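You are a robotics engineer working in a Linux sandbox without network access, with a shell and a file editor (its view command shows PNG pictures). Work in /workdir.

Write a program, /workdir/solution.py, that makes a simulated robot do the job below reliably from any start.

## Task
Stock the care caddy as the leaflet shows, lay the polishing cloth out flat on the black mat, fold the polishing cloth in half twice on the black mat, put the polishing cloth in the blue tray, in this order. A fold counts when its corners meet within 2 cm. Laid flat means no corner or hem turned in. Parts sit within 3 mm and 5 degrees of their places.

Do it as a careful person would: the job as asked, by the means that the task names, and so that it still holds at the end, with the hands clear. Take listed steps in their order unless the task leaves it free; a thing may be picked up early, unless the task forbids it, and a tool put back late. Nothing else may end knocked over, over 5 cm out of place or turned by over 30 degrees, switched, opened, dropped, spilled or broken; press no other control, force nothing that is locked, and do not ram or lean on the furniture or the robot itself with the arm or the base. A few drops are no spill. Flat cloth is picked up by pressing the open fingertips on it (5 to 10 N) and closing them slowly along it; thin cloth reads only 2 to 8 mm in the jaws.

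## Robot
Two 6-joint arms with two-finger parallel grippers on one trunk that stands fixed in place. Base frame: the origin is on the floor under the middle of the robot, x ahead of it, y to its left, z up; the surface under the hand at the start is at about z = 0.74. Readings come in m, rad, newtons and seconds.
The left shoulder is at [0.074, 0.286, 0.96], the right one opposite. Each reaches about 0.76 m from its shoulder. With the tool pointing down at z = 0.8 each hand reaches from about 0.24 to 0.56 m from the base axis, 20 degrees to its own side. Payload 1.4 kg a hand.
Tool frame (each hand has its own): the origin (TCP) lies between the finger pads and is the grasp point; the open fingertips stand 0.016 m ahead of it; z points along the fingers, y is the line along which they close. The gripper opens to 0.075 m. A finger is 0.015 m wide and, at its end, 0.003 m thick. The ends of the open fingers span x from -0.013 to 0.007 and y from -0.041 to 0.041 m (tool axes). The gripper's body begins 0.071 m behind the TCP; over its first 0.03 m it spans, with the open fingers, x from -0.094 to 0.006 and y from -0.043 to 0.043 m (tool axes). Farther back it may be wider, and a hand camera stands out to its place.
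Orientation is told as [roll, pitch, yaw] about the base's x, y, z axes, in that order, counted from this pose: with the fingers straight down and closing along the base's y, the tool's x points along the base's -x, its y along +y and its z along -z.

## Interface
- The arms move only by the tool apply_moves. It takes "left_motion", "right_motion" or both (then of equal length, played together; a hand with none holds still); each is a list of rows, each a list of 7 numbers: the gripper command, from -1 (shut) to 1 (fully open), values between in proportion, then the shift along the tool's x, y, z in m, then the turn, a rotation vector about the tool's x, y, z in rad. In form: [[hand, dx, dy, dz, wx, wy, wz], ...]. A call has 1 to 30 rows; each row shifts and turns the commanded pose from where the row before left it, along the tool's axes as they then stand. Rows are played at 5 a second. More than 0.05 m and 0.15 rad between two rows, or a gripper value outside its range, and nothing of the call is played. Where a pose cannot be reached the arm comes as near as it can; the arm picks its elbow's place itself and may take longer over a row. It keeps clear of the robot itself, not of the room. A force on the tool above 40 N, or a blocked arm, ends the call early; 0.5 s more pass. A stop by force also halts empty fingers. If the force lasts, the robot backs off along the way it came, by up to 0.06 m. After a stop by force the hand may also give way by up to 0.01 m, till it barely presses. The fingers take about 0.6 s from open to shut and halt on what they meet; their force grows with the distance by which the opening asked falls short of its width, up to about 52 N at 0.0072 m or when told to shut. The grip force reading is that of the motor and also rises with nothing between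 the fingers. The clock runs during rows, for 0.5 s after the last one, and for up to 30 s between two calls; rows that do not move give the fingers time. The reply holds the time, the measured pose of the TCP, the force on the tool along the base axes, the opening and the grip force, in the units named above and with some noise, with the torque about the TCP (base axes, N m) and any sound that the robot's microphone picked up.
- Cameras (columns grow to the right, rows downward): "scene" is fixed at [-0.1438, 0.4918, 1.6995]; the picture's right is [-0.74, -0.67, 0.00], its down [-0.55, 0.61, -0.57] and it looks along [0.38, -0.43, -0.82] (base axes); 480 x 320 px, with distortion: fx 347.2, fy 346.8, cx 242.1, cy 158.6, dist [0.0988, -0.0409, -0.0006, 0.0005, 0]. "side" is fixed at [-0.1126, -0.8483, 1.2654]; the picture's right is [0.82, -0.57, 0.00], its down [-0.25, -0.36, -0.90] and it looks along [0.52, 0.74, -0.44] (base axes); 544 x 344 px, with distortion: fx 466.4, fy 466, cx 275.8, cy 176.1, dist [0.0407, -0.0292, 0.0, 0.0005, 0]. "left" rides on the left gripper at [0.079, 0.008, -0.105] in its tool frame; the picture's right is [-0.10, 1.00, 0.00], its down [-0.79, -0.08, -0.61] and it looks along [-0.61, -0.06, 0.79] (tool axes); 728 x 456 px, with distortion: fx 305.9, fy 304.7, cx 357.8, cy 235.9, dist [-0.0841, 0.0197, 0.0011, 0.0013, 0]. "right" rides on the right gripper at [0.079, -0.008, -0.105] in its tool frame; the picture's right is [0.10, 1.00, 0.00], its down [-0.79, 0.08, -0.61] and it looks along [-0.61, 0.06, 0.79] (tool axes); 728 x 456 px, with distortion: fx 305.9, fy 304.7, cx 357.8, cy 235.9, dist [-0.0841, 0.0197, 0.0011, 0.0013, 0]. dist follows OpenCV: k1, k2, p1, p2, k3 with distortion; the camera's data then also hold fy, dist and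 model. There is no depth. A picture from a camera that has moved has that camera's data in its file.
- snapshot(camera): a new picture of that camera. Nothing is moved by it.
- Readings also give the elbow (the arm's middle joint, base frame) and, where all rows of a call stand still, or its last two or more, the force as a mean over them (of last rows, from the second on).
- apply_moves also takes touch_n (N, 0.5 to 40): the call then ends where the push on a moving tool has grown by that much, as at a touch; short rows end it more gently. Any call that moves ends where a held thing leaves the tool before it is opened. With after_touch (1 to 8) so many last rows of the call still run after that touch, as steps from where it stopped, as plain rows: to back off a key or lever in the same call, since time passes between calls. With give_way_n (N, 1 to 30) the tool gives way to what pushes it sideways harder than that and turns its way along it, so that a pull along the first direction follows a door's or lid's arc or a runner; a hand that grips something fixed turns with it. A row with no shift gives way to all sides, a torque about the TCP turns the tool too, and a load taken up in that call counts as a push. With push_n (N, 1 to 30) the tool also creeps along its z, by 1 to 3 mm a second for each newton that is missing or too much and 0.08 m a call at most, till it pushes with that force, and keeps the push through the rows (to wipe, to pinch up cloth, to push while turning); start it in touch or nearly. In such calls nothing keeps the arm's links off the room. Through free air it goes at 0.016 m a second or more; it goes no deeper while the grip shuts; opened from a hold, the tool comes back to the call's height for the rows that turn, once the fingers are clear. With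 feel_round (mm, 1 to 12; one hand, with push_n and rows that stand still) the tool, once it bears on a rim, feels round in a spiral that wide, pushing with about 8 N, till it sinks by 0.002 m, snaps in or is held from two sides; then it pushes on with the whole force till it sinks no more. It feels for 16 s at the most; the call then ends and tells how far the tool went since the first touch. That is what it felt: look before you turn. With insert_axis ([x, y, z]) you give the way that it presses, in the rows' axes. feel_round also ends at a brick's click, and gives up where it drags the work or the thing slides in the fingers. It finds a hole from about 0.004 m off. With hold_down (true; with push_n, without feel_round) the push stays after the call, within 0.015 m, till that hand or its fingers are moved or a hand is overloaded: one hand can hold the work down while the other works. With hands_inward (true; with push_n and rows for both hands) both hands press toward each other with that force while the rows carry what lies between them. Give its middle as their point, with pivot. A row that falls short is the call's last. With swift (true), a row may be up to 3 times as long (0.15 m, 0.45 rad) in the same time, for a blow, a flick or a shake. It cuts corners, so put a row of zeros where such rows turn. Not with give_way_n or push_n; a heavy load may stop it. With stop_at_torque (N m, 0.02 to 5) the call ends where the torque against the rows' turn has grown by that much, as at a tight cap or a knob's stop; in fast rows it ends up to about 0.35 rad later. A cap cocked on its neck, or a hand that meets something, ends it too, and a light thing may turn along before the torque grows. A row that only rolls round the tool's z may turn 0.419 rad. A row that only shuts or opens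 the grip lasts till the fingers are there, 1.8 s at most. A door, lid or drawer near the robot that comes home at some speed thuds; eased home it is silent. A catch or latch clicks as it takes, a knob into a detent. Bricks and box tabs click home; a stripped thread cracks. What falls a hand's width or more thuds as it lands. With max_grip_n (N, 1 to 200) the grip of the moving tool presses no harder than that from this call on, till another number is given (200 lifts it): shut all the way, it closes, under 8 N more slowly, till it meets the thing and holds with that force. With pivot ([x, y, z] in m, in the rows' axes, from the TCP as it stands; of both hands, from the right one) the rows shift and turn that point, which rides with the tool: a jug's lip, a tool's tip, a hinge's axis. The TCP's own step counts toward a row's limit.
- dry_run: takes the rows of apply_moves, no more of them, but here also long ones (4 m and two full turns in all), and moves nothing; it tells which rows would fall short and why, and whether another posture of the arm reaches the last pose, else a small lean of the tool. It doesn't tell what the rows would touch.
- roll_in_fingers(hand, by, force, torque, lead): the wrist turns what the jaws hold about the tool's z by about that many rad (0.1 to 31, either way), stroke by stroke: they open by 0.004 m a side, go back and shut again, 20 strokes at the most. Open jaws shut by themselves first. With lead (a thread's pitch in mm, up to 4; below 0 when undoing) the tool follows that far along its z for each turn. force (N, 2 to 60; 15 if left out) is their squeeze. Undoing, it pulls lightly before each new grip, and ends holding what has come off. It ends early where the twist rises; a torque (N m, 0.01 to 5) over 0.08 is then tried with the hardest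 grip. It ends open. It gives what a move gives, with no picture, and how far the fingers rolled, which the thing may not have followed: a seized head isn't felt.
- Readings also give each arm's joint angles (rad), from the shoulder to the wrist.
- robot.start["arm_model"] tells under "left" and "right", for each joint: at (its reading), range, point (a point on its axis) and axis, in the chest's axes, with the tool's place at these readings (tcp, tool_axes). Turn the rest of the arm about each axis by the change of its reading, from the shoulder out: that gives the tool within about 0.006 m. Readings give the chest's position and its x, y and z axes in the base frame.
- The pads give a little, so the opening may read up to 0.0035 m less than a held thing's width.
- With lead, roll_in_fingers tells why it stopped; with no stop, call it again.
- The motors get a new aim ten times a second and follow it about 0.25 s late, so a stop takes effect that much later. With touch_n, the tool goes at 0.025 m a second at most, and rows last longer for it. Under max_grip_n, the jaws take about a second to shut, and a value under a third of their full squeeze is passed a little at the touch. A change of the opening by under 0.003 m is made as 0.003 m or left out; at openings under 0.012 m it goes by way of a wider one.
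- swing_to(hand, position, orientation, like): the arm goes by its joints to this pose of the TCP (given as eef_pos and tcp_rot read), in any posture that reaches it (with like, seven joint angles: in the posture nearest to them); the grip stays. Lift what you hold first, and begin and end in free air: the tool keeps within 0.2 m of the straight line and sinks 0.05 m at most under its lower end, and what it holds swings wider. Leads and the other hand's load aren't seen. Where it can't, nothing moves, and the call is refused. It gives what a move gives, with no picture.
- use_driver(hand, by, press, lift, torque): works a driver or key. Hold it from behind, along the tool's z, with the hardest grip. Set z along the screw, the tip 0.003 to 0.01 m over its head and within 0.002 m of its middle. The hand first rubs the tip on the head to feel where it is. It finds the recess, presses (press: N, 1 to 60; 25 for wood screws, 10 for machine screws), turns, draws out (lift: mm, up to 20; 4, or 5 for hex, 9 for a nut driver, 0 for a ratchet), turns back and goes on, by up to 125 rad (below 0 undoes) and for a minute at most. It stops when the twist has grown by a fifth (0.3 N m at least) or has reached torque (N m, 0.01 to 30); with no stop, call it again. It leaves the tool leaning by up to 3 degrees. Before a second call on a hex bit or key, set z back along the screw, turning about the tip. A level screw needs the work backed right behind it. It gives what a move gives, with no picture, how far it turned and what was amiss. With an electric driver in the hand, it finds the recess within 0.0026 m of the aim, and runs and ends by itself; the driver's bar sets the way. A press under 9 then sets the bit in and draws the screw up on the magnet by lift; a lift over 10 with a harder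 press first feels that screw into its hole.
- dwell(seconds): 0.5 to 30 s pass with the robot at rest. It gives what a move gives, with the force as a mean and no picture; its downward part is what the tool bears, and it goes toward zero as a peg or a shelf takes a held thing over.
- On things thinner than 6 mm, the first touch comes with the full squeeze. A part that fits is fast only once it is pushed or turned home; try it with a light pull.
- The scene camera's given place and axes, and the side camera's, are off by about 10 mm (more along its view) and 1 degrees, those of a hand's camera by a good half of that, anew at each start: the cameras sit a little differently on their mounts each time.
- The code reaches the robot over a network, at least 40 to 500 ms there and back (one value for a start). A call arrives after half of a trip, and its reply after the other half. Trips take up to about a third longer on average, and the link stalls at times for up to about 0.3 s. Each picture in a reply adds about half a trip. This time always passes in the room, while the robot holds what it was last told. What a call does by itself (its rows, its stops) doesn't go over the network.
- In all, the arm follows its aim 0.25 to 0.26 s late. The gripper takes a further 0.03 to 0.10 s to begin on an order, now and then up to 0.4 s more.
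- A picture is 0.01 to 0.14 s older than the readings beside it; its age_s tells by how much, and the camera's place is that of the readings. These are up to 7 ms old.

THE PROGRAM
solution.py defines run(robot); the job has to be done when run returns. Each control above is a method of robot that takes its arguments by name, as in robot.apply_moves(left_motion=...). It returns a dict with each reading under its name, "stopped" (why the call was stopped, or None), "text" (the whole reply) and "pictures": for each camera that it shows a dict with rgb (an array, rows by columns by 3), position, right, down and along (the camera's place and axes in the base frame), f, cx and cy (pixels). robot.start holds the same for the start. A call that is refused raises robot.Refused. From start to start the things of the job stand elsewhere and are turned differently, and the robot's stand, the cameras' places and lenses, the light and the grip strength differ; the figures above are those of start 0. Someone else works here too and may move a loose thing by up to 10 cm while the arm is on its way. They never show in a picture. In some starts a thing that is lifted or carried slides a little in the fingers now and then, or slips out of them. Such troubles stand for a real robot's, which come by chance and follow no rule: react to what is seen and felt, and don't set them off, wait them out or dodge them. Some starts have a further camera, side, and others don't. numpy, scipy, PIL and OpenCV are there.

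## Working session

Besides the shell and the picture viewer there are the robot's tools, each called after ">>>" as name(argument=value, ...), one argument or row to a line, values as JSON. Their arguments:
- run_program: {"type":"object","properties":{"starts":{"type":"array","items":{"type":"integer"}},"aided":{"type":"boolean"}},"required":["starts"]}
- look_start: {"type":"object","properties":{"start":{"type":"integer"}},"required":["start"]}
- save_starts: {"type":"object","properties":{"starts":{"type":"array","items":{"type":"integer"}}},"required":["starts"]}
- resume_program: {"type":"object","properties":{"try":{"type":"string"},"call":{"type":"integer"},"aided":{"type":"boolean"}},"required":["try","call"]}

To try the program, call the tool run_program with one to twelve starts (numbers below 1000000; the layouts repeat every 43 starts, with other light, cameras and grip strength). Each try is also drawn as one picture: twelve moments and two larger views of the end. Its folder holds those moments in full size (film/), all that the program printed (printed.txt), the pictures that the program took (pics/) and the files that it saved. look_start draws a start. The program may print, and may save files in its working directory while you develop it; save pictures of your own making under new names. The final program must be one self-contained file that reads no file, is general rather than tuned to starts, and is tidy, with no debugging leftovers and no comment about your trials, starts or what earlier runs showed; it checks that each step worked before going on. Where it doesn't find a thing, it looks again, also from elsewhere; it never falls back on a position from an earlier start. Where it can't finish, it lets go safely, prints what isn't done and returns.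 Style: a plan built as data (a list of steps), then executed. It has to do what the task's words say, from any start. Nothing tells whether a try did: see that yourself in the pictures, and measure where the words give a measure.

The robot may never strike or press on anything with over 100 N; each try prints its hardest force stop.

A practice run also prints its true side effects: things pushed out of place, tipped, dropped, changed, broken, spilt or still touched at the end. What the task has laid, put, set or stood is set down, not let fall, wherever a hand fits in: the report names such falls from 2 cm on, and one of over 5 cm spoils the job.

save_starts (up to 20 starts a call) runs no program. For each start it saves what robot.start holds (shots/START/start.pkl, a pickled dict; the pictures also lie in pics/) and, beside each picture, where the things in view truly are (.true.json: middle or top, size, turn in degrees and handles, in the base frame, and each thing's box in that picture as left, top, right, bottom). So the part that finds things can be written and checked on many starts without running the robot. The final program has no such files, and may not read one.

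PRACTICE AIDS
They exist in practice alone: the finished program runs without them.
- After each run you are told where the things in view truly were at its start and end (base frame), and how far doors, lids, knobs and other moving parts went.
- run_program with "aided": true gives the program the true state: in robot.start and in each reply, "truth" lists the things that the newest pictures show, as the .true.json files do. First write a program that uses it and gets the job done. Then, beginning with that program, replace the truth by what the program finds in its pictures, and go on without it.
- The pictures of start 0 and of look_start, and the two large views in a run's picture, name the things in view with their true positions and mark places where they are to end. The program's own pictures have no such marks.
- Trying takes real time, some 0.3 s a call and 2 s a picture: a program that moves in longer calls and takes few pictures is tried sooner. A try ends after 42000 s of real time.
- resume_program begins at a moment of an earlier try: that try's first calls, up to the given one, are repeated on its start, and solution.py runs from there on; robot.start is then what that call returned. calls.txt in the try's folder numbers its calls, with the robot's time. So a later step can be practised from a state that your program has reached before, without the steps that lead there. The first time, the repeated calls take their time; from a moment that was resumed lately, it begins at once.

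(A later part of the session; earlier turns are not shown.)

```bash
cd /workdir && cat src/g_cloth_sight.py src/h_cloth_hands.py
```

```text
class Tip:
    """A pointed place on the cloth's outline, the way into the cloth from it, and the chance that it is a corner."""

    def __init__(self, point, inward, index, chance=1.0):
        self.point, self.inward, self.index, self.chance = point, inward, index, chance


class Footprint:
    """The cloth as seen from above, put together from pictures."""

    def __init__(self, views, centre, half, z, things=(), step=0.001, walls=()):
        self.grid, self.step = level_grid([*centre[:2], 0], (half, half), step, z), step
        lowest = np.full(self.grid.shape[:2], np.inf, np.float32)
        for view in views:
            pixels = view.project(self.grid)
            hidden = np.any([view.hidden] + [view.covered_by(thing.corners(), 4) for thing in things], axis=0)
            seen = sample((~hidden).astype(np.float32), pixels) > 0.99
            lowest = np.where(seen, np.minimum(lowest, sample(view.cached(clothiness), pixels)), lowest)
        for wall in walls:
            lowest[wall.distance(self.grid) < 0] = 0
        self.known = np.isfinite(lowest)
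        mask = cv2.morphologyEx((self.known & (lowest > 1)).astype(np.uint8), cv2.MORPH_OPEN, None)
        count, labels, stats, _ = cv2.connectedComponentsWithStats(mask)
        self.area, self.middle, self.outline, self.free = 0.0, np.array(centre), np.zeros((0, 3)), np.zeros(0, bool)
        if count > 1:
            self.mask = ndimage.binary_fill_holes(labels == 1 + np.argmax(stats[1:, cv2.CC_STAT_AREA]))
            self.area = self.mask.sum() * step ** 2
            self.middle = self.grid[self.mask].mean(axis=0)
            self.trace()

    def trace(self):
        """The outline, anticlockwise at even steps, and which of its points are truly the cloth's edge."""
        contour = max(cv2.findContours(self.mask.astype(np.uint8), cv2.RETR_EXTERNAL, cv2.CHAIN_APPROX_NONE)[0], key=len)[:, 0]
        free = ndimage.binary_erosion(self.known, iterations=3)[contour[:, 1], contour[:, 0]]
        points = ndimage.gaussian_filter1d(self.grid[contour[:, 1], contour[:, 0]], 1.0, axis=0, mode="wrap")
        if np.cross(points - self.middle, np.roll(points, -1, axis=0) - self.middle)[:, 2].sum() < 0:
            points, free = points[::-1], free[::-1]
        run = np.r_[0, np.cumsum(np.linalg.norm(np.diff(points, axis=0, append=points[:1]), axis=1))]
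        at = np.arange(0, run[-1], self.step)
        self.outline = np.column_stack([np.interp(at, run, np.r_[column, column[0]]) for column in points.T])
        self.free = np.interp(at, run, np.r_[free, free[0]]) > 0.99

    def at(self, index):
        return self.outline[index % len(self.outline)]

    def straight_run(self, index, way, tolerance=0.004):
        """For how many steps the outline runs straight on from a point."""
        best = 0
        for length in range(20, min(320, len(self.outline) // 2), 5):
            piece = self.at(index + way * np.arange(3, length))
            if np.ptp(piece @ np.cross(UP, unit(piece[-1] - piece[0]))) > tolerance + 0.02 * length * self.step:
                break
            best = length
        return best

    def tips(self, span=22, widest=2.3):
        if len(self.outline) < 6 * span:
            return []
        back, ahead = (np.roll(self.outline, k, axis=0) - self.outline for k in (span, -span))
        angles = np.arctan2(np.cross(ahead, back)[:, 2], np.sum(ahead * back, axis=1)) % (2 * math.pi)
        sharpest = angles == ndimage.minimum_filter1d(angles, 2 * span + 1, mode="wrap")
        clear = ndimage.minimum_filter1d(self.free, span + 1, mode="wrap")
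        found = []
        for i in np.flatnonzero(sharpest & clear & (angles < widest)):
            inward = unit(unit(back[i]) + unit(ahead[i]))
            index = i - 8 + np.argmin(self.at(i + np.arange(-8, 9)) @ inward)
            around = self.mask[np.linalg.norm(self.grid - self.at(index), axis=2) < 0.05].mean()
            odds = math.exp(3.8 - 15.5 * around - 2.6 * max(angles[i] - 1.7, 0) + 34 * self.area)
            found.append(Tip(self.at(index), inward, index, odds / (1 + odds)))
        return found

    def hem_chance(self, first, second):
        """The chance that two tips are the ends of one hem."""
        length, count = apart(first.point, second.point), len(self.outline)
        run = abs(wrap(first.index - second.index, count)) * self.step
        beside = (self.outline - first.point) @ np.cross(UP, unit(second.point - first.point))
        odds = 4 * first.chance * second.chance * math.exp(
            -18 * min(beside.max(), -beside.min()) - 40 * max(run - 0.3, 0) - 10 * max(0.26 - length, 0) - 89 * max(length - 0.285, 0))
        return odds / (1 + odds)

    def corner(self, near, inward):
        """Where the two hems that run toward a place would meet, or None if they are not both in view."""
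        offsets, meeting = self.outline[self.free] - near, np.array(near)
        hems = [rot(turn * UP) @ inward for turn in (math.pi / 4, -math.pi / 4)]
        for along, across in (hems, hems[::-1]):
            on_hem = (np.abs(offsets @ along - 0.065) < 0.03) & (np.abs(offsets @ across) < 0.03)
            if on_hem.sum() < 12:
                return None
            meeting += np.median(offsets[on_hem] @ across) * across
        return meeting

    def outermost(self, near, outward, within=0.045):
        """The point of the cloth's edge near a place that lies farthest in a direction, or None if it is not in view."""
        close = np.flatnonzero(np.linalg.norm((self.outline - near)[:, :2], axis=1) < within)
        index = close[np.argmax(self.outline[close] @ outward)] if len(close) else None
        return self.outline[index] if index is not None and self.free[index] and apart(self.outline[index], near) < within - 0.003 else None


class Quad:
    """The four straight sides that best fit a footprint; its corners go anticlockwise from the near right one."""

    def __init__(self, footprint):
        outline = footprint.outline
        box = cv2.boxPoints(cv2.minAreaRect((outline[:, :2] * 1000).astype(np.float32))) / 1000
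        box = np.column_stack([box, outline[:4, 2]])
        box = box[np.argsort(heading(box - box.mean(axis=0)))]
        lines = []
        for start, end, last in zip(box, np.roll(box, -1, axis=0), np.roll(box, 1, axis=0)):
            along, across = [(outline - start) @ way / (way @ way) for way in (end - start, last - start)]
            on_side = (np.abs(along - 0.5) < 0.36) & (across < 0.5)
            slope, offset = np.polyfit(along[on_side], across[on_side], 1) if on_side.sum() > 10 else (0, 0)
            lines.append(np.cross(*[at_height(start + s * (end - start) + (offset + slope * s) * (last - start), 1) for s in (0, 1)]))
        meetings = np.cross(lines, np.roll(lines, 1, axis=0))
        self.corners = np.array([at_height(point / point[2], box[0, 2]) for point in meetings])
        self.middle = self.corners.mean(axis=0)
        edges = np.roll(self.corners, -1, axis=0) - self.corners
        self.sides = np.linalg.norm(edges, axis=1)
        self.inwards = np.array([unit(unit(after) - unit(before)) for after, before in zip(edges, np.roll(edges, 1, axis=0))])
        self.missing = np.array([np.min((outline - corner) @ inward) for corner, inward in zip(self.corners, self.inwards)])
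        self.yaw = heading(edges[0] - edges[2] + np.cross(edges[1] - edges[3], UP))
        self.size = np.array([self.sides[::2].mean(), self.sides[1::2].mean()])
        self.fill = footprint.area / apart(*box[:2]) / apart(*box[1:3])


def clothiness(rgb):
    """Over 1 where the picture shows the yellow cloth."""
    yellow = yellowness(rgb)
    logs = log_colours(rgb)
    tint = np.median(np.append(yellow[(np.abs(yellow) < 0.25) & (np.abs(greenness(rgb)) < 0.1)], 0.0))
    glare = np.clip((np.exp(logs[..., :2].min(axis=2)) - 215) / 30, 0, 1)
    needed = 0.30 - 0.24 * glare
    return (np.minimum((yellow - tint) / needed, 3) * (logs[..., 0] > logs[..., 1] - 0.1)).astype(np.float32)


class Grasp:
    """A place to pinch the cloth, the way into the cloth from there, and the tip that it was measured from."""

    def __init__(self, point, inward, tip=None):
        self.point, self.inward, self.tip = np.array(point, float), inward, tip


class Track:
    """One hand's way with the cloth: its poses from the pinch on, and how far it turns on the way."""

    def __init__(self, side, grasp, cost, poses, turn=0.0):
        self.side, self.grasp, self.cost, self.poses, self.turn = side, grasp, cost, poses, turn
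        self.bulk = None

    def inward(self):
        return rot(self.turn * UP) @ self.grasp.inward


class ClothHands:
    """Finding the cloth, and pinching, sliding and releasing it."""

    WIDTH, FORCE, DEPTH = 0.045, 7.0, 0.026

    def __init__(self, cell):
        self.cell, self.hands = cell, cell.hands
        self.seen = None

    @property
    def middle(self):
        return at_height(self.cell.mat.place, MAT_Z)

    def on_ground(self, point):
        return at_height(point, self.cell.ground(point))

    def footprint(self, views, centre, half, step=0.001):
        things, walls = [[thing for name, thing in self.cell.room.things.items() if name in names] for names in ([*HOLES, "caddy"], ["leaflet"])]
        return Footprint(views, centre, half, self.cell.ground(centre) + 0.003, things, step, walls)

    def close_up(self, side, centre, half=0.1):
        return self.footprint([self.cell.look(side)], centre, half)

    def view_of_mat(self, side):
        """A picture, set right by the mat's edges where it shows them."""
        view, mat = self.cell.look(side), self.cell.mat
        cloth = ndimage.binary_dilation(view.cached(clothiness) > 0.7, iterations=6)
        seen = sight(view, mat, mat.place, (10, 5, 3), [0.008] * 3 + [0.015] * 3, cloth)
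        if seen and seen[2] > 0.6:
            view.pose = view.tool @ nudge(seen[0]) @ view.mount
        return view

    def look_round(self, centre, views):
        """The cloth near this point, from as many more pictures as it takes to see all its edge."""
        side = "left" if centre[1] > self.middle[1] else "right"
        for back, yaw in [(0.16, -0.35), (0.13, 0.45), (0.05, -1.1), (0.05, 1.1)]:
            views = views + [self.cell.look_at(side, centre, back, 0.22, yaw)]
            cloth = self.footprint(views, centre, 0.26)
            if len(views) > 1 and cloth.free.all():
                break
        return cloth

    def find(self):
        """Looks for the cloth on the mat, and round the mat if it is not there."""
        cell, (x, y, _) = self.cell, self.middle
        with contextlib.suppress(Hindered):
            cell.travel({side: cell.stance(side, [max(x - 0.06, 0.27), y + hand.sign * 0.21, 1.06], -hand.sign * 0.9)
                         for side, hand in self.hands.items()}, dict.fromkeys(SIDES, OPEN_WIDTH), rest=1)
        views = [self.view_of_mat(side) for side in SIDES]
        rough = self.footprint(views, self.middle, 0.56, 0.004)
        places = [rough.middle] * bool(rough.area > 0.006) + list(self.middle + [[0.12, 0.36, 0], [-0.1, 0.36, 0], [0, -0.3, 0], [-0.15, 0, 0]])
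        for place in places:
            on_mat = cell.ground(place) == MAT_Z
            self.seen = self.footprint(views, place, 0.28)
            if not (on_mat and self.seen.area > 0.006 and self.seen.free.all()):
                self.seen = self.look_round(place, views * on_mat)
            if self.seen.area > 0.006:
                return self.seen
        raise Trouble("the polishing cloth was not found")

    def on_mat(self):
        return bool(np.all(np.abs(apply(inverse(level_frame(self.cell.mat.place)), self.seen.outline)[:, :2]) < MAT_HALF))

    def holds(self, side):
        return self.hands[side].grip < -0.9 and 0.0005 < self.hands[side].width < 0.03

    def on_table(self, side, point, yaws, width):
        """For each yaw, the least lean (nan if there is none) at which both fingertips can stand on this point."""
        leans = np.radians([0, 8, 16, -8, 24, 32, -16, 40])
        poses = with_tips_at(point, tool_axes(np.asarray(yaws, float)[:, None], leans))
        fitting = (self.cell.room_at(side, poses, width + 0.005) > 0.002) & (self.cell.room_at(side, raised(poses, 0.025), width) > 0.002)
        return np.where(fitting.any(axis=1), leans[fitting.argmax(axis=1)], np.nan)

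    def options(self, side, point, ridge, width=WIDTH):
        """Ways to set the fingers on a point, as (cost, yaw, lean); best with the ridge between them along that heading."""
        radial = self.cell.radial(side, point)
        yaws = radial + wrap(ridge - radial + np.radians(np.arange(0, 360, 15)))
        return sorted((0.5 * abs(wrap(yaw - ridge, math.pi)) + 0.8 * abs(lean) + 0.1 * abs(yaw - radial), yaw, lean)
                      for yaw, lean in zip(yaws, self.on_table(side, point, yaws, width)) if np.isfinite(lean))

    def along(self, side, stations, yaw, lean, turn):
        """Poses through stations (point, share of the turn done); the last stands on the table. None if out of reach."""
        poses = []
        for point, share in stations[:-1]:
            poses.append(self.cell.leaning(side, point, tool_axes(yaw + share * turn, lean * max(0.0, 1 - 2 * share))))
            if poses[-1] is None:
                return None
        end = stations[-1][0]
        last = self.on_table(side, end, [yaw + turn], 0.03)[0]
        if np.isfinite(last):
            return poses + [with_tips_at(end, tool_axes(yaw + turn, last))]
        last = self.cell.leaning(side, end + 0.008 * UP, tool_axes(yaw + turn), width=0.03)
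        return None if last is None else poses + [last]

    def track(self, side, grasp, option, stations, turn=0.0):
        cost, yaw, lean = option
        poses = self.along(side, stations, yaw, lean, turn) if stations else []
        if poses is None:
            return None
        poses = [with_tips_at(grasp.point, tool_axes(yaw, lean))] + poses
        return Track(side, grasp, cost + 0.8 * math.acos(min(1.0, -poses[-1][2, 2])) + 3 * abs(poses[-1][2, 1]), poses, turn)

    def teams(self, tracks, count=3):
        """The cheapest few choices (cost, a track for each hand that has any) in which the arms keep clear of each other."""
        waiting = {side: [Track(side, None, 0.0, [self.cell.home(side)])] for side in SIDES if side not in tracks}
        pairs = itertools.product(*[filter(None, {**tracks, **waiting}[side]) for side in SIDES])
        found = []
        for pair in sorted(pairs, key=lambda pair: pair[0].cost + pair[1].cost):
            for track in pair:
                track.bulk = track.bulk or self.cell.bulk_at(track.side, track.poses, self.WIDTH)
            if between(pair[0].bulk, pair[1].bulk).min() > 0.012:
                found.append((pair[0].cost + pair[1].cost, [track for track in pair if track.grasp]))
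                if len(found) == count:
                    break
        return found

    def pick(self, teams, width=WIDTH):
        """The cheapest of these teams that the robot itself lets through."""
        for _, team in sorted(teams, key=lambda team: team[0])[:8]:
            closer = {track.side: [0, -0.015 * self.hands[track.side].sign * (len(team) - 1), 0] for track in team}
            if self.cell.can({track.side: [shifted(track.poses[0], closer[track.side])] + track.poses for track in team}, width):
                return team
        raise Hindered("the hands cannot get at the cloth there")

    def hover(self, poses, width, height=0.065):
        """Brings the fingers over these poses at that width; a hand with none goes home."""
        cell = self.cell
        goals = {side: cell.above(side, poses[side], height) if side in poses else cell.home(side) for side in SIDES}
        cell.travel(goals, dict.fromkeys(poses, width), rest=1)

    def press(self, poses, forces):
        """Sets the fingertips down at these poses, and leans on them with about these forces."""
        cell = self.cell
        cell.move({side: [raised(pose, 0.018), raised(pose, 0.008)] for side, pose in poses.items()}, speed=0.12, rest=1)
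        cell.rig.trim(list(poses))
        cell.move(poses, speed=0.12, rest=2)
        cell.shift({side: np.clip((self.hands[side].force[2] - force) / 450, -0.012, 0.012) * UP
                    for side, force in zip(poses, np.resize(forces, len(poses)))}, rest=1)

    def pinch(self, poses, width=WIDTH, force=FORCE, lift=0.04):
        """Presses the open fingertips on the cloth, closes them and lifts a little. Returns the hands that hold it."""
        cell, hands = self.cell, {side: self.hands[side] for side in poses}
        self.press(poses, force)
        grips = [grip_for(w) for w in np.linspace(width, 0.006, round(width / 0.009))] + [-1.0]
        for _ in range(2):
            if not cell.rig.play({side: [(hand.goal, grip) for grip in grips if grip <= max(hand.grip, -1.0)] for side, hand in hands.items()}):
                break
        cell.move({side: cell.above(side, pose, lift) for side, pose in poses.items()}, dict.fromkeys(poses, -1.0), speed=0.12, persist=True)
        return [side for side in poses if self.holds(side)]

    def carry(self, ways, speed=0.13):
        """Takes the hands through these poses, and on past any that they cannot quite reach."""
        while self.cell.move(ways, speed=speed, persist=True) and self.cell.rig.legs_left:
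            ways = {side: way[-self.cell.rig.legs_left:] for side, way in ways.items()}

    def lower(self, sides):
        """Brings those of these hands that hold the cloth in the air over the mat, and down."""
        cell, ways = self.cell, {}
        for side in sides:
            point = cell.tips(side)
            if self.holds(side) and point[2] > MAT_Z + 0.03:
                spot = np.clip(point, np.maximum(self.middle - 0.16, [0.3, -1, 0]), self.middle + 0.16)
                ways[side] = [cell.stance(side, at_height(spot, z), heading(cell.pose(side)[:3, 1]) - math.pi / 2) for z in (point[2], MAT_Z + 0.008)]
        if ways:
            self.carry(ways)

    def lift_off(self, sides):
        self.cell.move({side: self.cell.above(side, self.cell.pose(side), 0.06) for side in sides}, persist=True)

    def let_go(self, inwards, width=WIDTH, wipe=0.0):
        """Opens the fingers on the table, the inner one staying where it is; wipes outward by so much, and lifts them."""
        cell, paths = self.cell, {}
        self.lower(inwards)
        for side, inward in inwards.items():
            closing = cell.pose(side)[:3, 1] * [1, 1, 0]
            away = -width / 2 * (closing @ inward) * closing
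            paths[side] = [(shifted(self.hands[side].goal, share * away), grip_for(share * width)) for share in (0.25, 0.5, 0.75, 1, 1)]
        if cell.rig.play(paths):
            cell.set_grips(dict.fromkeys(inwards, grip_for(width)), 3)
        if wipe:
            cell.shift({side: 0.006 * UP - wipe * inward for side, inward in inwards.items()}, speed=0.06)
        self.lift_off(inwards)

    def put_down(self):
        """Lowers whatever the hands hold to the mat, and opens them."""
        holding = [side for side in SIDES if self.holds(side)]
        if holding:
            self.let_go(dict.fromkeys(holding, np.zeros(3)))

    def strokes(self, side, start, end):
        """Tracks on which the shut fingertips slide along the table from start to end."""
        far = max((start, end), key=lambda point: apart(point, self.hands[side].arm.base))
        tracks = [Track(side, Grasp(start, unit(start - end)), cost, [with_tips_at(point, tool_axes(yaw, lean)) for point in (start, end)])
                  for cost, yaw, lean in self.options(side, far, self.cell.radial(side, far), 0.01)[:9]]
        return [track for track in tracks if self.cell.room_at(side, np.array(track.poses), 0.01).min() > 0.002]

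    def slide(self, team, forces):
        """Presses the shut fingertips on the cloth and slides them along their tracks."""
        self.press({track.side: track.poses[0] for track in team}, forces)
        self.cell.shift({track.side: (track.poses[1] - track.poses[0])[:3, 3] for track in team}, speed=0.06, rest=1)
        self.lift_off([track.side for track in team])
```

```bash
cd /workdir && cat src/k_spreading.py src/l_folding.py
```

```text
class Spreading(ClothHands):
    """Laying the cloth out flat: hanging it up and laying it down till it is open, then seeing to its corners."""

    SIDE_LENGTH, HANG = 0.283, 0.265
    CORNER_HANDS = ("right", "right", "left", "left")

    def __init__(self, cell):
        super().__init__(cell)
        self.luck = np.random.default_rng(0)
        self.spent, self.tried, self.areas = [], [], []

    def best_place(self):
        """Where on the mat the middle of the open cloth is easiest to reach."""
        return np.clip([0.42, 0.0, MAT_Z], self.middle - [0.028, 0.02, 0], self.middle + [0.028, 0.02, 0])

    def is_flat(self):
        if self.seen is None or self.seen.area < 0.078 or not self.on_mat():
            return False
        quad = Quad(self.seen)
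        return quad.missing.max() < 0.01 and quad.sides.min() > 0.274 and abs(quad.yaw) < 0.25 and apart(quad.middle, self.best_place()) < 0.05

    def grasp(self, tip):
        return Grasp(self.on_ground(tip.point + self.DEPTH * tip.inward), tip.inward, tip.point)

    def aim(self, side, tip):
        """How far a close picture shows a tip of the cloth from where it was seen."""
        cloth = self.close_up(side, tip)
        if np.min(np.linalg.norm((cloth.outline - tip)[:, :2], axis=1), initial=1) > 0.022:
            raise Hindered("the cloth is not where it was seen")
        return min([(near.point - tip) * [1, 1, 0] for near in cloth.tips() if apart(near.point, tip) < 0.025], key=np.linalg.norm, default=0.0)

    def take(self, team):
        """Pinches with each hand, and once more with one that missed."""
        self.hover({track.side: track.poses[0] for track in team}, self.WIDTH)
        for deeper in (0.0, 0.008):
            held = self.pinch({track.side: shifted(track.poses[0], self.aim(track.side, track.grasp.tip) + deeper * track.grasp.inward)
                               for track in team})
            team = [track for track in team if track.side not in held]
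            if not team:
                return
            self.cell.move({track.side: self.cell.above(track.side, track.poses[0], 0.065) for track in team},
                           {track.side: grip_for(self.WIDTH) for track in team}, rest=2)
        raise Hindered("the cloth did not come up in the fingers")

    def stretch(self):
        """Draws the hands apart till the cloth is taut between them; returns their distance."""
        def spread():
            return apart(self.cell.tips("left"), self.cell.tips("right"))

        asked = spread()
        while asked < 0.44 and all(self.holds(side) for side in SIDES):
            stopped = self.cell.shift({side: [0, hand.sign * 0.012, 0] for side, hand in self.hands.items()}, speed=0.1)
            asked += 0.024
            pull = (self.hands["right"].force[1] - self.hands["left"].force[1]) / 2
            if stopped or (asked - spread() > 0.015 and pull > 2.3) or asked - spread() > 0.035:
                return spread() - 0.006 - 0.002 * max(pull - 2, 0)
        return spread()

    @staticmethod
    def descent(start, end, hang):
        """Points from which a hanging cloth lands with its tail at start, and is drawn out and dragged on to end."""
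        along, length = unit((end - start) * [1, 1, 0]), apart(start, end)
        profile = [(0.0, 1.08), (0.04, 0.92), (0.2, 0.76), (0.55, 0.5), (0.88, 0.25), (1.04, 0.13)]
        points = [at_height(start + min(run * hang, length - 0.03) * along, MAT_Z + rise * hang) for run, rise in profile]
        return points + [at_height(end - 0.008 * along, MAT_Z + 0.018), end]

    def laying(self, side, width, way):
        """One hand's stations as both lay down a cloth held this wide, away from the robot (way 1) or toward it."""
        end = self.best_place() + [0.125 * way, self.hands[side].sign * width / 2, 0.001]
        start = np.array([max(self.middle[0] - 0.26, 0.215) if way > 0 else self.middle[0] + 0.2, *end[1:]])
        return [(point, 1.0) for point in self.descent(start, end, self.HANG)]

    def hanging_teams(self, pair, width):
        """Teams that take the cloth by a left and a right place, turn it square and lay it down as it trails."""
        edge, low = pair[0].point - pair[1].point, (pair[0].point + pair[1].point) / 2
        swing = wrap(math.pi / 2 - heading(edge))
        options = [self.options(side, grasp.point, heading(grasp.inward))[:9] for side, grasp in zip(SIDES, pair)]
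        trailing = np.cross(unit(edge), self.seen.middle - low)[2]
        teams = []
        for way in (1, -1) if abs(swing) < 2.1 else ():
            tracks = {}
            for side, grasp, choices in zip(SIDES, pair, options):
                sign, laying = self.hands[side].sign, self.laying(side, width, way)
                top = np.array([min(laying[0][0][0], 0.55), self.best_place()[1], 1.07])
                stations = [(at_height(low + share * (top - low), low[2] + share ** 0.6 * (top[2] - low[2]))
                             + sign * (0.5 - 0.04 * share) * rot(share * swing * UP) @ edge, share) for share in (0.15, 0.4, 0.7, 1.0)]
                askew = wrap(heading(grasp.inward) - heading(-sign * edge))
                tracks[side] = [self.track(side, grasp, option, stations + laying, swing + np.clip(askew, -1, 1) - askew) for option in choices]
            teams += [(cost + 0.3 * abs(swing) + np.clip(-60 * way * trailing, 0, 3), team) for cost, team in self.teams(tracks)]
        return teams

    def hang(self, first, second, width):
        """Takes the cloth up taut between both hands, and lays it down on the mat."""
        cell = self.cell
        team = self.pick([team for pair in ((first, second), (second, first)) for team in self.hanging_teams(pair, width) if team[0] < 3.5])
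        yield
        self.take(team)
        self.carry({track.side: track.poses[1:5] for track in team}, 0.2)
        width, way = self.stretch(), np.sign(team[0].poses[-1][0, 3] - self.middle[0])
        poses = {track.side: self.along(track.side, self.laying(track.side, width, way), heading(track.poses[0][:3, 1]) - math.pi / 2 + track.turn, 0, 0)
                 for track in team}
        if None in poses.values() or not cell.can(poses, 0.0):
            poses = {track.side: track.poses[5:] for track in team}
        self.carry(poses, 0.15)
        self.spent = [cell.tips(side) for side in SIDES]
        self.let_go({track.side: track.inward() for track in team})

    def drape(self, grasp, hang=0.37):
        """Hangs the cloth from one place and draws it out across the mat."""
        teams = []
        for side in SIDES:
            options, tracks = self.options(side, grasp.point, heading(grasp.inward))[:4], []
            for direction in np.radians([-90, -115, -70, 90, 115, 70]):
                along, turn = level(direction), wrap(direction + math.pi - heading(grasp.inward))
                end = self.middle + 0.004 * UP + 0.4 * hang * along + [np.clip(0.41 - self.middle[0], -0.05, 0.05), 0, 0]
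                descent = self.descent(end - 1.2 * hang * along, end, hang)
                tail = np.array([at_height(point, MAT_Z + 0.01) for point in descent[:3]])
                snags = sum(thing.distance(tail).min() < 0.03 for thing in self.cell.room.things.values())
                stations = [(at_height(grasp.point + share * (descent[0] - grasp.point), grasp.point[2] + share ** 0.5 * hang), share)
                            for share in (0.1, 0.35, 0.65)] + [(point, 1.0) for point in descent]
                tracks += [self.track(side, grasp, (cost + (1.1 - part) * abs(turn) + snags + abs(along[0]) / 2, yaw, lean), stations, part * turn)
                           for cost, yaw, lean in options for part in (1.0, 0.5)]
            teams += self.teams({side: tracks})
        track, = self.pick(teams)
        yield
        self.take([track])
        self.carry({track.side: track.poses[1:]}, 0.2)
        self.spent = []
        self.let_go({track.side: track.inward()})

    def beside(self, tip):
        """A grasp some way along the longer straight edge that runs from a tip, or None if it has no such edge."""
        run, way = max((self.seen.straight_run(tip.index, way), way) for way in (-1, 1))
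        index = tip.index + way * min(run - 12, 110)
        inward = np.cross(UP, unit(self.seen.at(index + 10) - self.seen.at(index - 10)))
        return Grasp(self.on_ground(self.seen.at(index) + 0.016 * inward), unit(inward + tip.inward), tip.point) if run > 70 else None

    def liftings(self):
        """Ways to take the cloth up and lay it down again, as (promise, action, its grasps)."""
        cloth = self.seen
        tips = cloth.tips()
        stuck = len(self.areas) > 3 and max(self.areas[-3:]) < min(max(self.areas[:-3]) + 0.003, 0.06)
        rim = [Tip(cloth.at(i), np.cross(UP, unit(cloth.at(i + 15) - cloth.at(i - 15))), i, 0.03) for i in range(0, len(cloth.outline), 90)]
        heaped = self.cell.ground(cloth.middle) < MAT_Z
        found = [((0.6 if stuck else 0.1) * tip.chance * (0.1 if heaped and tip.inward[0] < -0.1 else 1), self.drape, [self.grasp(tip)])
                 for tip in tips + rim]
        for first, second in () if heaped else itertools.combinations(tips, 2):
            length = apart(first.point, second.point)
            if 0.15 < length <= 0.31:
                found.append((cloth.hem_chance(first, second), self.hang, [self.grasp(first), self.grasp(second), 0.24]))
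            for end, corner in ((first, second), (second, first)) if length > 0.29 and cloth.area < 0.06 else ():
                if self.beside(corner):
                    found.append((0.4 * corner.chance, self.hang, [self.grasp(end), self.beside(corner), 0.3]))
        return found

    def freshness(self, grasps):
        """Less than 1 for places at which the cloth was last held, or could not be taken."""
        used = [sum(apart(grasp.point, point) < 0.05 for point in self.spent) for grasp in grasps if isinstance(grasp, Grasp)]
        return 0.8 ** sum(used) * 0.3 ** min(used)

    def pull_corners(self, ends):
        """Presses each hand on a corner and draws it out; ends tells where each lies, its way inward and where it belongs."""
        def team_for(tips, inset=0.018):
            return self.pick(self.teams({side: self.strokes(side, at_height(tips[side] + inset * inward, MAT_Z), at_height(goal + inset * inward, MAT_Z))
                                         for side, (_, inward, goal) in ends.items()}), 0.0)

        self.hover({track.side: track.poses[0] for track in team_for({side: end[0] for side, end in ends.items()})}, 0.05, 0.08)
        tips = {side: self.close_up(side, tip).outermost(tip, -inward) for side, (tip, inward, _) in ends.items()}
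        if any(tip is None for tip in tips.values()):
            raise Hindered("the cloth is not where it was seen")
        team = team_for(tips)
        self.hover({track.side: track.poses[0] for track in team}, 0.0, 0.035)
        self.slide(team, 5.0)

    def tauten(self, quad):
        """Draws out both diagonals, and with that moves the cloth toward its best place."""
        off = self.best_place() - quad.middle
        middle, yaw = quad.middle + off * min(1.0, 0.04 / np.linalg.norm(off)), quad.yaw - np.clip(quad.yaw, -0.2, 0.2)
        outwards = level(yaw + np.radians([-135, -45, 45, 135]))
        goals, tips = middle + (self.SIDE_LENGTH / math.sqrt(2) + 0.014) * outwards, quad.corners
        for diagonal in sorted([(0, 2), (1, 3)], key=lambda pair: apart(*quad.corners[list(pair)])):
            self.pull_corners({self.CORNER_HANDS[i]: (tips[i], -outwards[i], goals[i]) for i in diagonal})
            tips = middle + (quad.corners - quad.middle) @ rot((quad.yaw - yaw) * UP)

    def untuck(self, quad, i):
        """Lifts a corner that is tucked under, and sets it down moving inward so that the mat strokes it open."""
        side, corner, inward = self.CORNER_HANDS[i], quad.corners[i], quad.inwards[i]
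        grasp = Grasp(at_height(corner + max(2 * quad.missing[i] + 0.012, 0.045) * inward, MAT_Z), inward)
        stations = [(grasp.point + run * inward + rise * UP, 0.0) for run, rise in [(0.0, 0.05), (0.008, 0.028), (0.024, 0.01), (0.04, -0.001)]]
        track, = self.pick(self.teams({side: [self.track(side, grasp, option, stations) for option in self.options(side, grasp.point, heading(inward))[:6]]}))
        self.hover({side: track.poses[0]}, self.WIDTH)
        self.aim(side, corner + quad.missing[i] * inward)
        self.pinch({side: track.poses[0]}, lift=0.02)
        self.cell.move({side: track.poses[1:]}, speed=0.08, persist=True, rest=1)
        self.let_go({side: inward})
        self.pull_corners({side: (corner + 0.04 * inward, inward, corner - 0.005 * inward)})

    def turn_out(self, quad, i):
        """Wipes a corner that is turned over outward, while the other hand holds the cloth down."""
        side, corner, inward = self.CORNER_HANDS[i], at_height(quad.corners[i], MAT_Z), quad.inwards[i]
        anchor = corner + 0.3 * inward
        team = self.pick(self.teams({side: self.strokes(side, corner + (2 * quad.missing[i] + 0.022) * inward, corner - 0.01 * inward),
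                                     other_side(side): self.strokes(other_side(side), anchor, anchor)}), 0.0)
        self.hover({track.side: track.poses[0] for track in team}, 0.0)
        self.aim(side, corner + quad.missing[i] * inward)
        self.slide(team, [3.0 if track.side == side else 10.0 for track in team])

    def dress(self):
        """Does the next thing for a nearly flat cloth that has not been tried since it was laid; false if none is left."""
        quad = Quad(self.seen) if self.seen.area > 0.072 else None
        if quad is None or quad.sides.min() < 0.245 or quad.missing.max() > 0.035 or abs(quad.yaw) > 0.5:
            return False
        turned = [i for i in np.argsort(-quad.missing) if quad.missing[i] >= 0.01]
        remedies = [(remedy, i) for remedy in (self.untuck, self.turn_out) for i in turned]
        remedies.insert(len(turned) if quad.sides.min() > 0.268 else 0, (self.tauten,))
        for remedy in remedies:
            if self.tried.count(remedy) < (1 if turned else 2):
                self.tried.append(remedy)
                say('  act', remedy[0].__name__, remedy[1:])
                remedy[0](quad, *remedy[1:])
                return True
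        return False

    def lift(self):
        """Takes the cloth up and lays it down again, in the most promising way that the hands can go."""
        self.areas.append(self.seen.area)
        chosen = sorted(((promise * self.freshness(grasps) * self.luck.uniform(0.8, 1.2), action, grasps)
                         for promise, action, grasps in self.liftings()), key=lambda choice: -choice[0])
        for promise, action, grasps in chosen[:14]:
            moves = action(*grasps)
            try:
                next(moves)
            except Hindered:
                say('  no plan', action.__name__, round(promise, 2)); continue
            say('  act', action.__name__, round(promise, 2), [label(g) for g in grasps])
            self.spent += [grasp.point for grasp in grasps[:2]]
            self.tried = []
            return next(moves, None)
        raise Trouble("the polishing cloth lies where the hands cannot take it")

    def spread(self):
        if not self.dress():
            self.lift()


class Folding(Spreading):
    """Folding the flat cloth twice, each time by lifting its middle line and laying it down doubled, and putting it away."""

    # The way of the fingers as they lay a doubled cloth down, as (distance before the end, height).
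    FIRST_LAYING = [(0.21, 0.185), (0.205, 0.135), (0.19, 0.115), (0.13, 0.105), (0.07, 0.06), (0.03, 0.025), (0.008, 0.012), (0, 0.004)]
    SECOND_LAYING = [(0.195, 0.15), (0.19, 0.105), (0.175, 0.09), (0.13, 0.075), (0.085, 0.045), (0.06, 0.025), (0.008, 0.016), (0, 0.008)]

    def corners_from(self, side, corners, middle):
        """These corners as a close picture shows them, and the footprint in it."""
        cloth = self.close_up(side, middle, 0.24)
        found = [cloth.outermost(corner, unit(corner - middle)) for corner in corners]
        if any(corner is None for corner in found):
            raise Hindered("the cloth is not where it was seen")
        return np.array(found), cloth

    def fold_once(self):
        """Both hands lift the cloth by the middles of its side hems, and lay it down with the fold away from the robot."""
        cell, quad = self.cell, Quad(self.seen)
        ahead, left = level(quad.yaw), level(quad.yaw + math.pi / 2)
        hems = {"left": quad.corners[2:], "right": quad.corners[:2]}
        end = np.array([max(self.middle[0], 0.42), self.best_place()[1], MAT_Z])
        tracks = {}
        for side, hand in self.hands.items():
            grasp = Grasp(at_height(hems[side].mean(axis=0) - 0.012 * hand.sign * left, MAT_Z), -ahead)
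            aside = hand.sign * (apart(grasp.point, quad.middle) + 0.004)
            stations = [(grasp.point + rise * UP, 0.0) for rise in (0.07, 0.13, 0.185)]
            stations += [(end + [-back, aside, rise], 1.0) for back, rise in self.FIRST_LAYING]
            tracks[side] = [self.track(side, grasp, (cost + 3 * abs(wrap(yaw - heading(left), math.pi)) + 2 * (hand.sign * math.sin(yaw) > 0), yaw, lean),
                                       stations, -quad.yaw) for cost, yaw, lean in self.options(side, grasp.point, heading(left))]
        team = self.pick(self.teams(tracks, 6))
        say('  team', [(round(t.cost, 2), round(math.degrees(heading(t.poses[0][:3, 1]))) - 90) for t in team])
        self.hover({track.side: track.poses[0] for track in team}, self.WIDTH, 0.11)
        for track in team:
            corners, _ = self.corners_from(track.side, hems[track.side], quad.middle)
            off = ahead * ((corners.mean(axis=0) - track.grasp.point) @ ahead)
            track.poses[:4] = [shifted(pose, off) for pose in track.poses[:4]]
        if len(self.pinch({track.side: track.poses[0] for track in team}, lift=0.03)) < 2:
            raise Hindered("the cloth did not come up in the fingers")
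        self.carry({track.side: track.poses[1:] for track in team})
        self.let_go({track.side: track.inward() for track in team}, wipe=0.025)

    def across_strip(self, side, quad, depth):
        """From a close picture, the point on the halved cloth's middle line this far in from its open edge, and that line."""
        corners, cloth = self.corners_from(side, quad.corners[[0, 3]], quad.middle)
        ahead = np.cross(unit(corners[1] - corners[0]), UP)
        edge = cloth.outline[np.abs((cloth.outline - corners.mean(axis=0)) @ np.cross(UP, ahead)) < 0.03]
        return at_height(corners.mean(axis=0) + (np.min((edge - corners.mean(axis=0)) @ ahead) + depth) * ahead, MAT_Z), ahead

    def second_fold(self, sides, point, ahead, width):
        """The track on which one of these hands lifts the halved cloth by this point and lays it down doubled."""
        end = np.array([point[0], self.middle[1] + 0.1, MAT_Z])
        stations = [(point + rise * UP, 0.0) for rise in (0.06, 0.11, 0.15)] + [(end + [0, -back, rise], 1.0) for back, rise in self.SECOND_LAYING]
        teams = []
        for side in sides:
            options = [option for option in self.options(side, point, heading(ahead), width) if abs(wrap(option[1] - heading(ahead), math.pi)) < 0.01]
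            teams += self.teams({side: [self.track(side, Grasp(point, -np.cross(UP, ahead)), option, stations, -heading(ahead)) for option in options]})
        return self.pick(teams, width)[0]

    def fold_again(self):
        """One hand raises a ridge of both layers across the middle, takes that, and lays the cloth down with the fold to the left."""
        cell, quad = self.cell, Quad(self.seen)
        depth = quad.size[0] - 0.012
        track = self.second_fold(SIDES, at_height(quad.middle, MAT_Z), level(quad.yaw), 0.05)
        side = track.side
        lookout = shifted(track.poses[0], -0.045 * level(quad.yaw))
        self.hover({side: lookout}, OPEN_WIDTH, 0.12)
        point, ahead = self.across_strip(side, quad, depth)
        lean = self.on_table(side, point, [heading(ahead)], OPEN_WIDTH)[0]
        if not np.isfinite(lean):
            raise Hindered("the hand cannot get at the fold")
        pose = with_tips_at(point, tool_axes(heading(ahead), lean))
        cell.move({side: cell.above(side, pose, 0.04)})
        if not self.pinch({side: pose}, OPEN_WIDTH):
            raise Hindered("the cloth did not come up in the fingers")
        cell.move({side: raised(pose, 0.02)}, persist=True)
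        cell.set_grips({side: grip_for(0.04)}, 3)
        cell.move({side: [cell.above(side, pose, 0.1), cell.above(side, lookout, 0.12)]}, {side: grip_for(0.05)}, rest=1)
        quad.corners += 0.03 * np.outer([1, 0, 0, -1], np.cross(UP, ahead))
        track = self.second_fold([side], *self.across_strip(side, quad, 0.07), 0.05)
        cell.move({side: cell.above(side, track.poses[0], 0.06)})
        if not self.pinch({side: track.poses[0]}, 0.05, 3.0, 0.03):
            raise Hindered("the cloth did not come up in the fingers")
        say('  jaw', self.hands[side].width)
        self.carry({side: track.poses[1:]})
        self.let_go({side: track.inward()}, wipe=0.025)

    def square_up(self, corner, inward, width=0.07):
        """Closes the fingers part way on a stack of corners from both sides, which pushes the layers into line."""
        cell, point = self.cell, at_height(corner + 0.017 * inward, MAT_Z)
        teams = [team for side in SIDES for team in self.teams(
            {side: [self.track(side, Grasp(point, inward), option, []) for option in self.options(side, point, heading(inward), width)
                    if abs(wrap(option[1] - heading(inward), math.pi)) < 0.3]})]
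        track, = self.pick(teams, width)
        self.hover({track.side: track.poses[0]}, width)
        (tip,), _ = self.corners_from(track.side, [corner], corner + 0.05 * inward)
        self.press({track.side: shifted(track.poses[0], (tip - corner) * [1, 1, 0] - 0.003 * inward)}, 6.0)
        cell.set_grips({track.side: grip_for(0.016)}, round(width / 0.009))
        cell.set_grips({track.side: grip_for(0.045)}, 3)
        self.lift_off([track.side])

    def find_tray(self):
        view = self.cell.look_at("left", self.cell.tray.place, 0.04, 0.26)
        self.cell.tray = self.cell.find(Tray, "left", [view], ndimage.binary_dilation(view.cached(clothiness) > 0.7, iterations=4))
        return view

    def put_away(self):
        """The left hand takes the folded cloth by the corner where both folds meet, and draws it over the rim into the tray."""
        cell, side, quad = self.cell, "left", Quad(self.seen)
        self.find_tray()
        corner, outward = quad.corners[2], -quad.inwards[2]
        grasp, way = Grasp(at_height(corner - 0.026 * outward, MAT_Z), -outward), level(wrap(cell.tray.place[2], math.pi / 2) + math.pi / 4)
        end = at_height(cell.tray.place, MAT_Z) + 0.088 * way
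        stations = [(grasp.point + share * (end - 0.09 * way - grasp.point) + rise * UP, share)
                    for share, rise in ((0.15, 0.05), (0.6, 0.055), (1.0, 0.055))]
        stations += [(end - back * way + rise * UP, 1.0) for back, rise in ((0.04, 0.04), (0.005, 0.025), (0.0, 0.008))]
        track, = self.pick(self.teams({side: [self.track(side, grasp, option, stations, wrap(heading(way) - heading(outward)))
                                              for option in self.options(side, grasp.point, heading(outward), 0.06)[:8]]}), 0.03)
        self.hover({side: track.poses[0]}, 0.06)
        (tip,), _ = self.corners_from(side, [corner], quad.middle)
        if not self.pinch({side: shifted(track.poses[0], (tip + 0.004 * outward - corner) * [1, 1, 0])}, 0.06, 6.0, 0.025):
            raise Hindered("the cloth did not come up in the fingers")
        self.carry({side: track.poses[1:]})
        self.let_go({side: np.zeros(3)}, 0.03)
```

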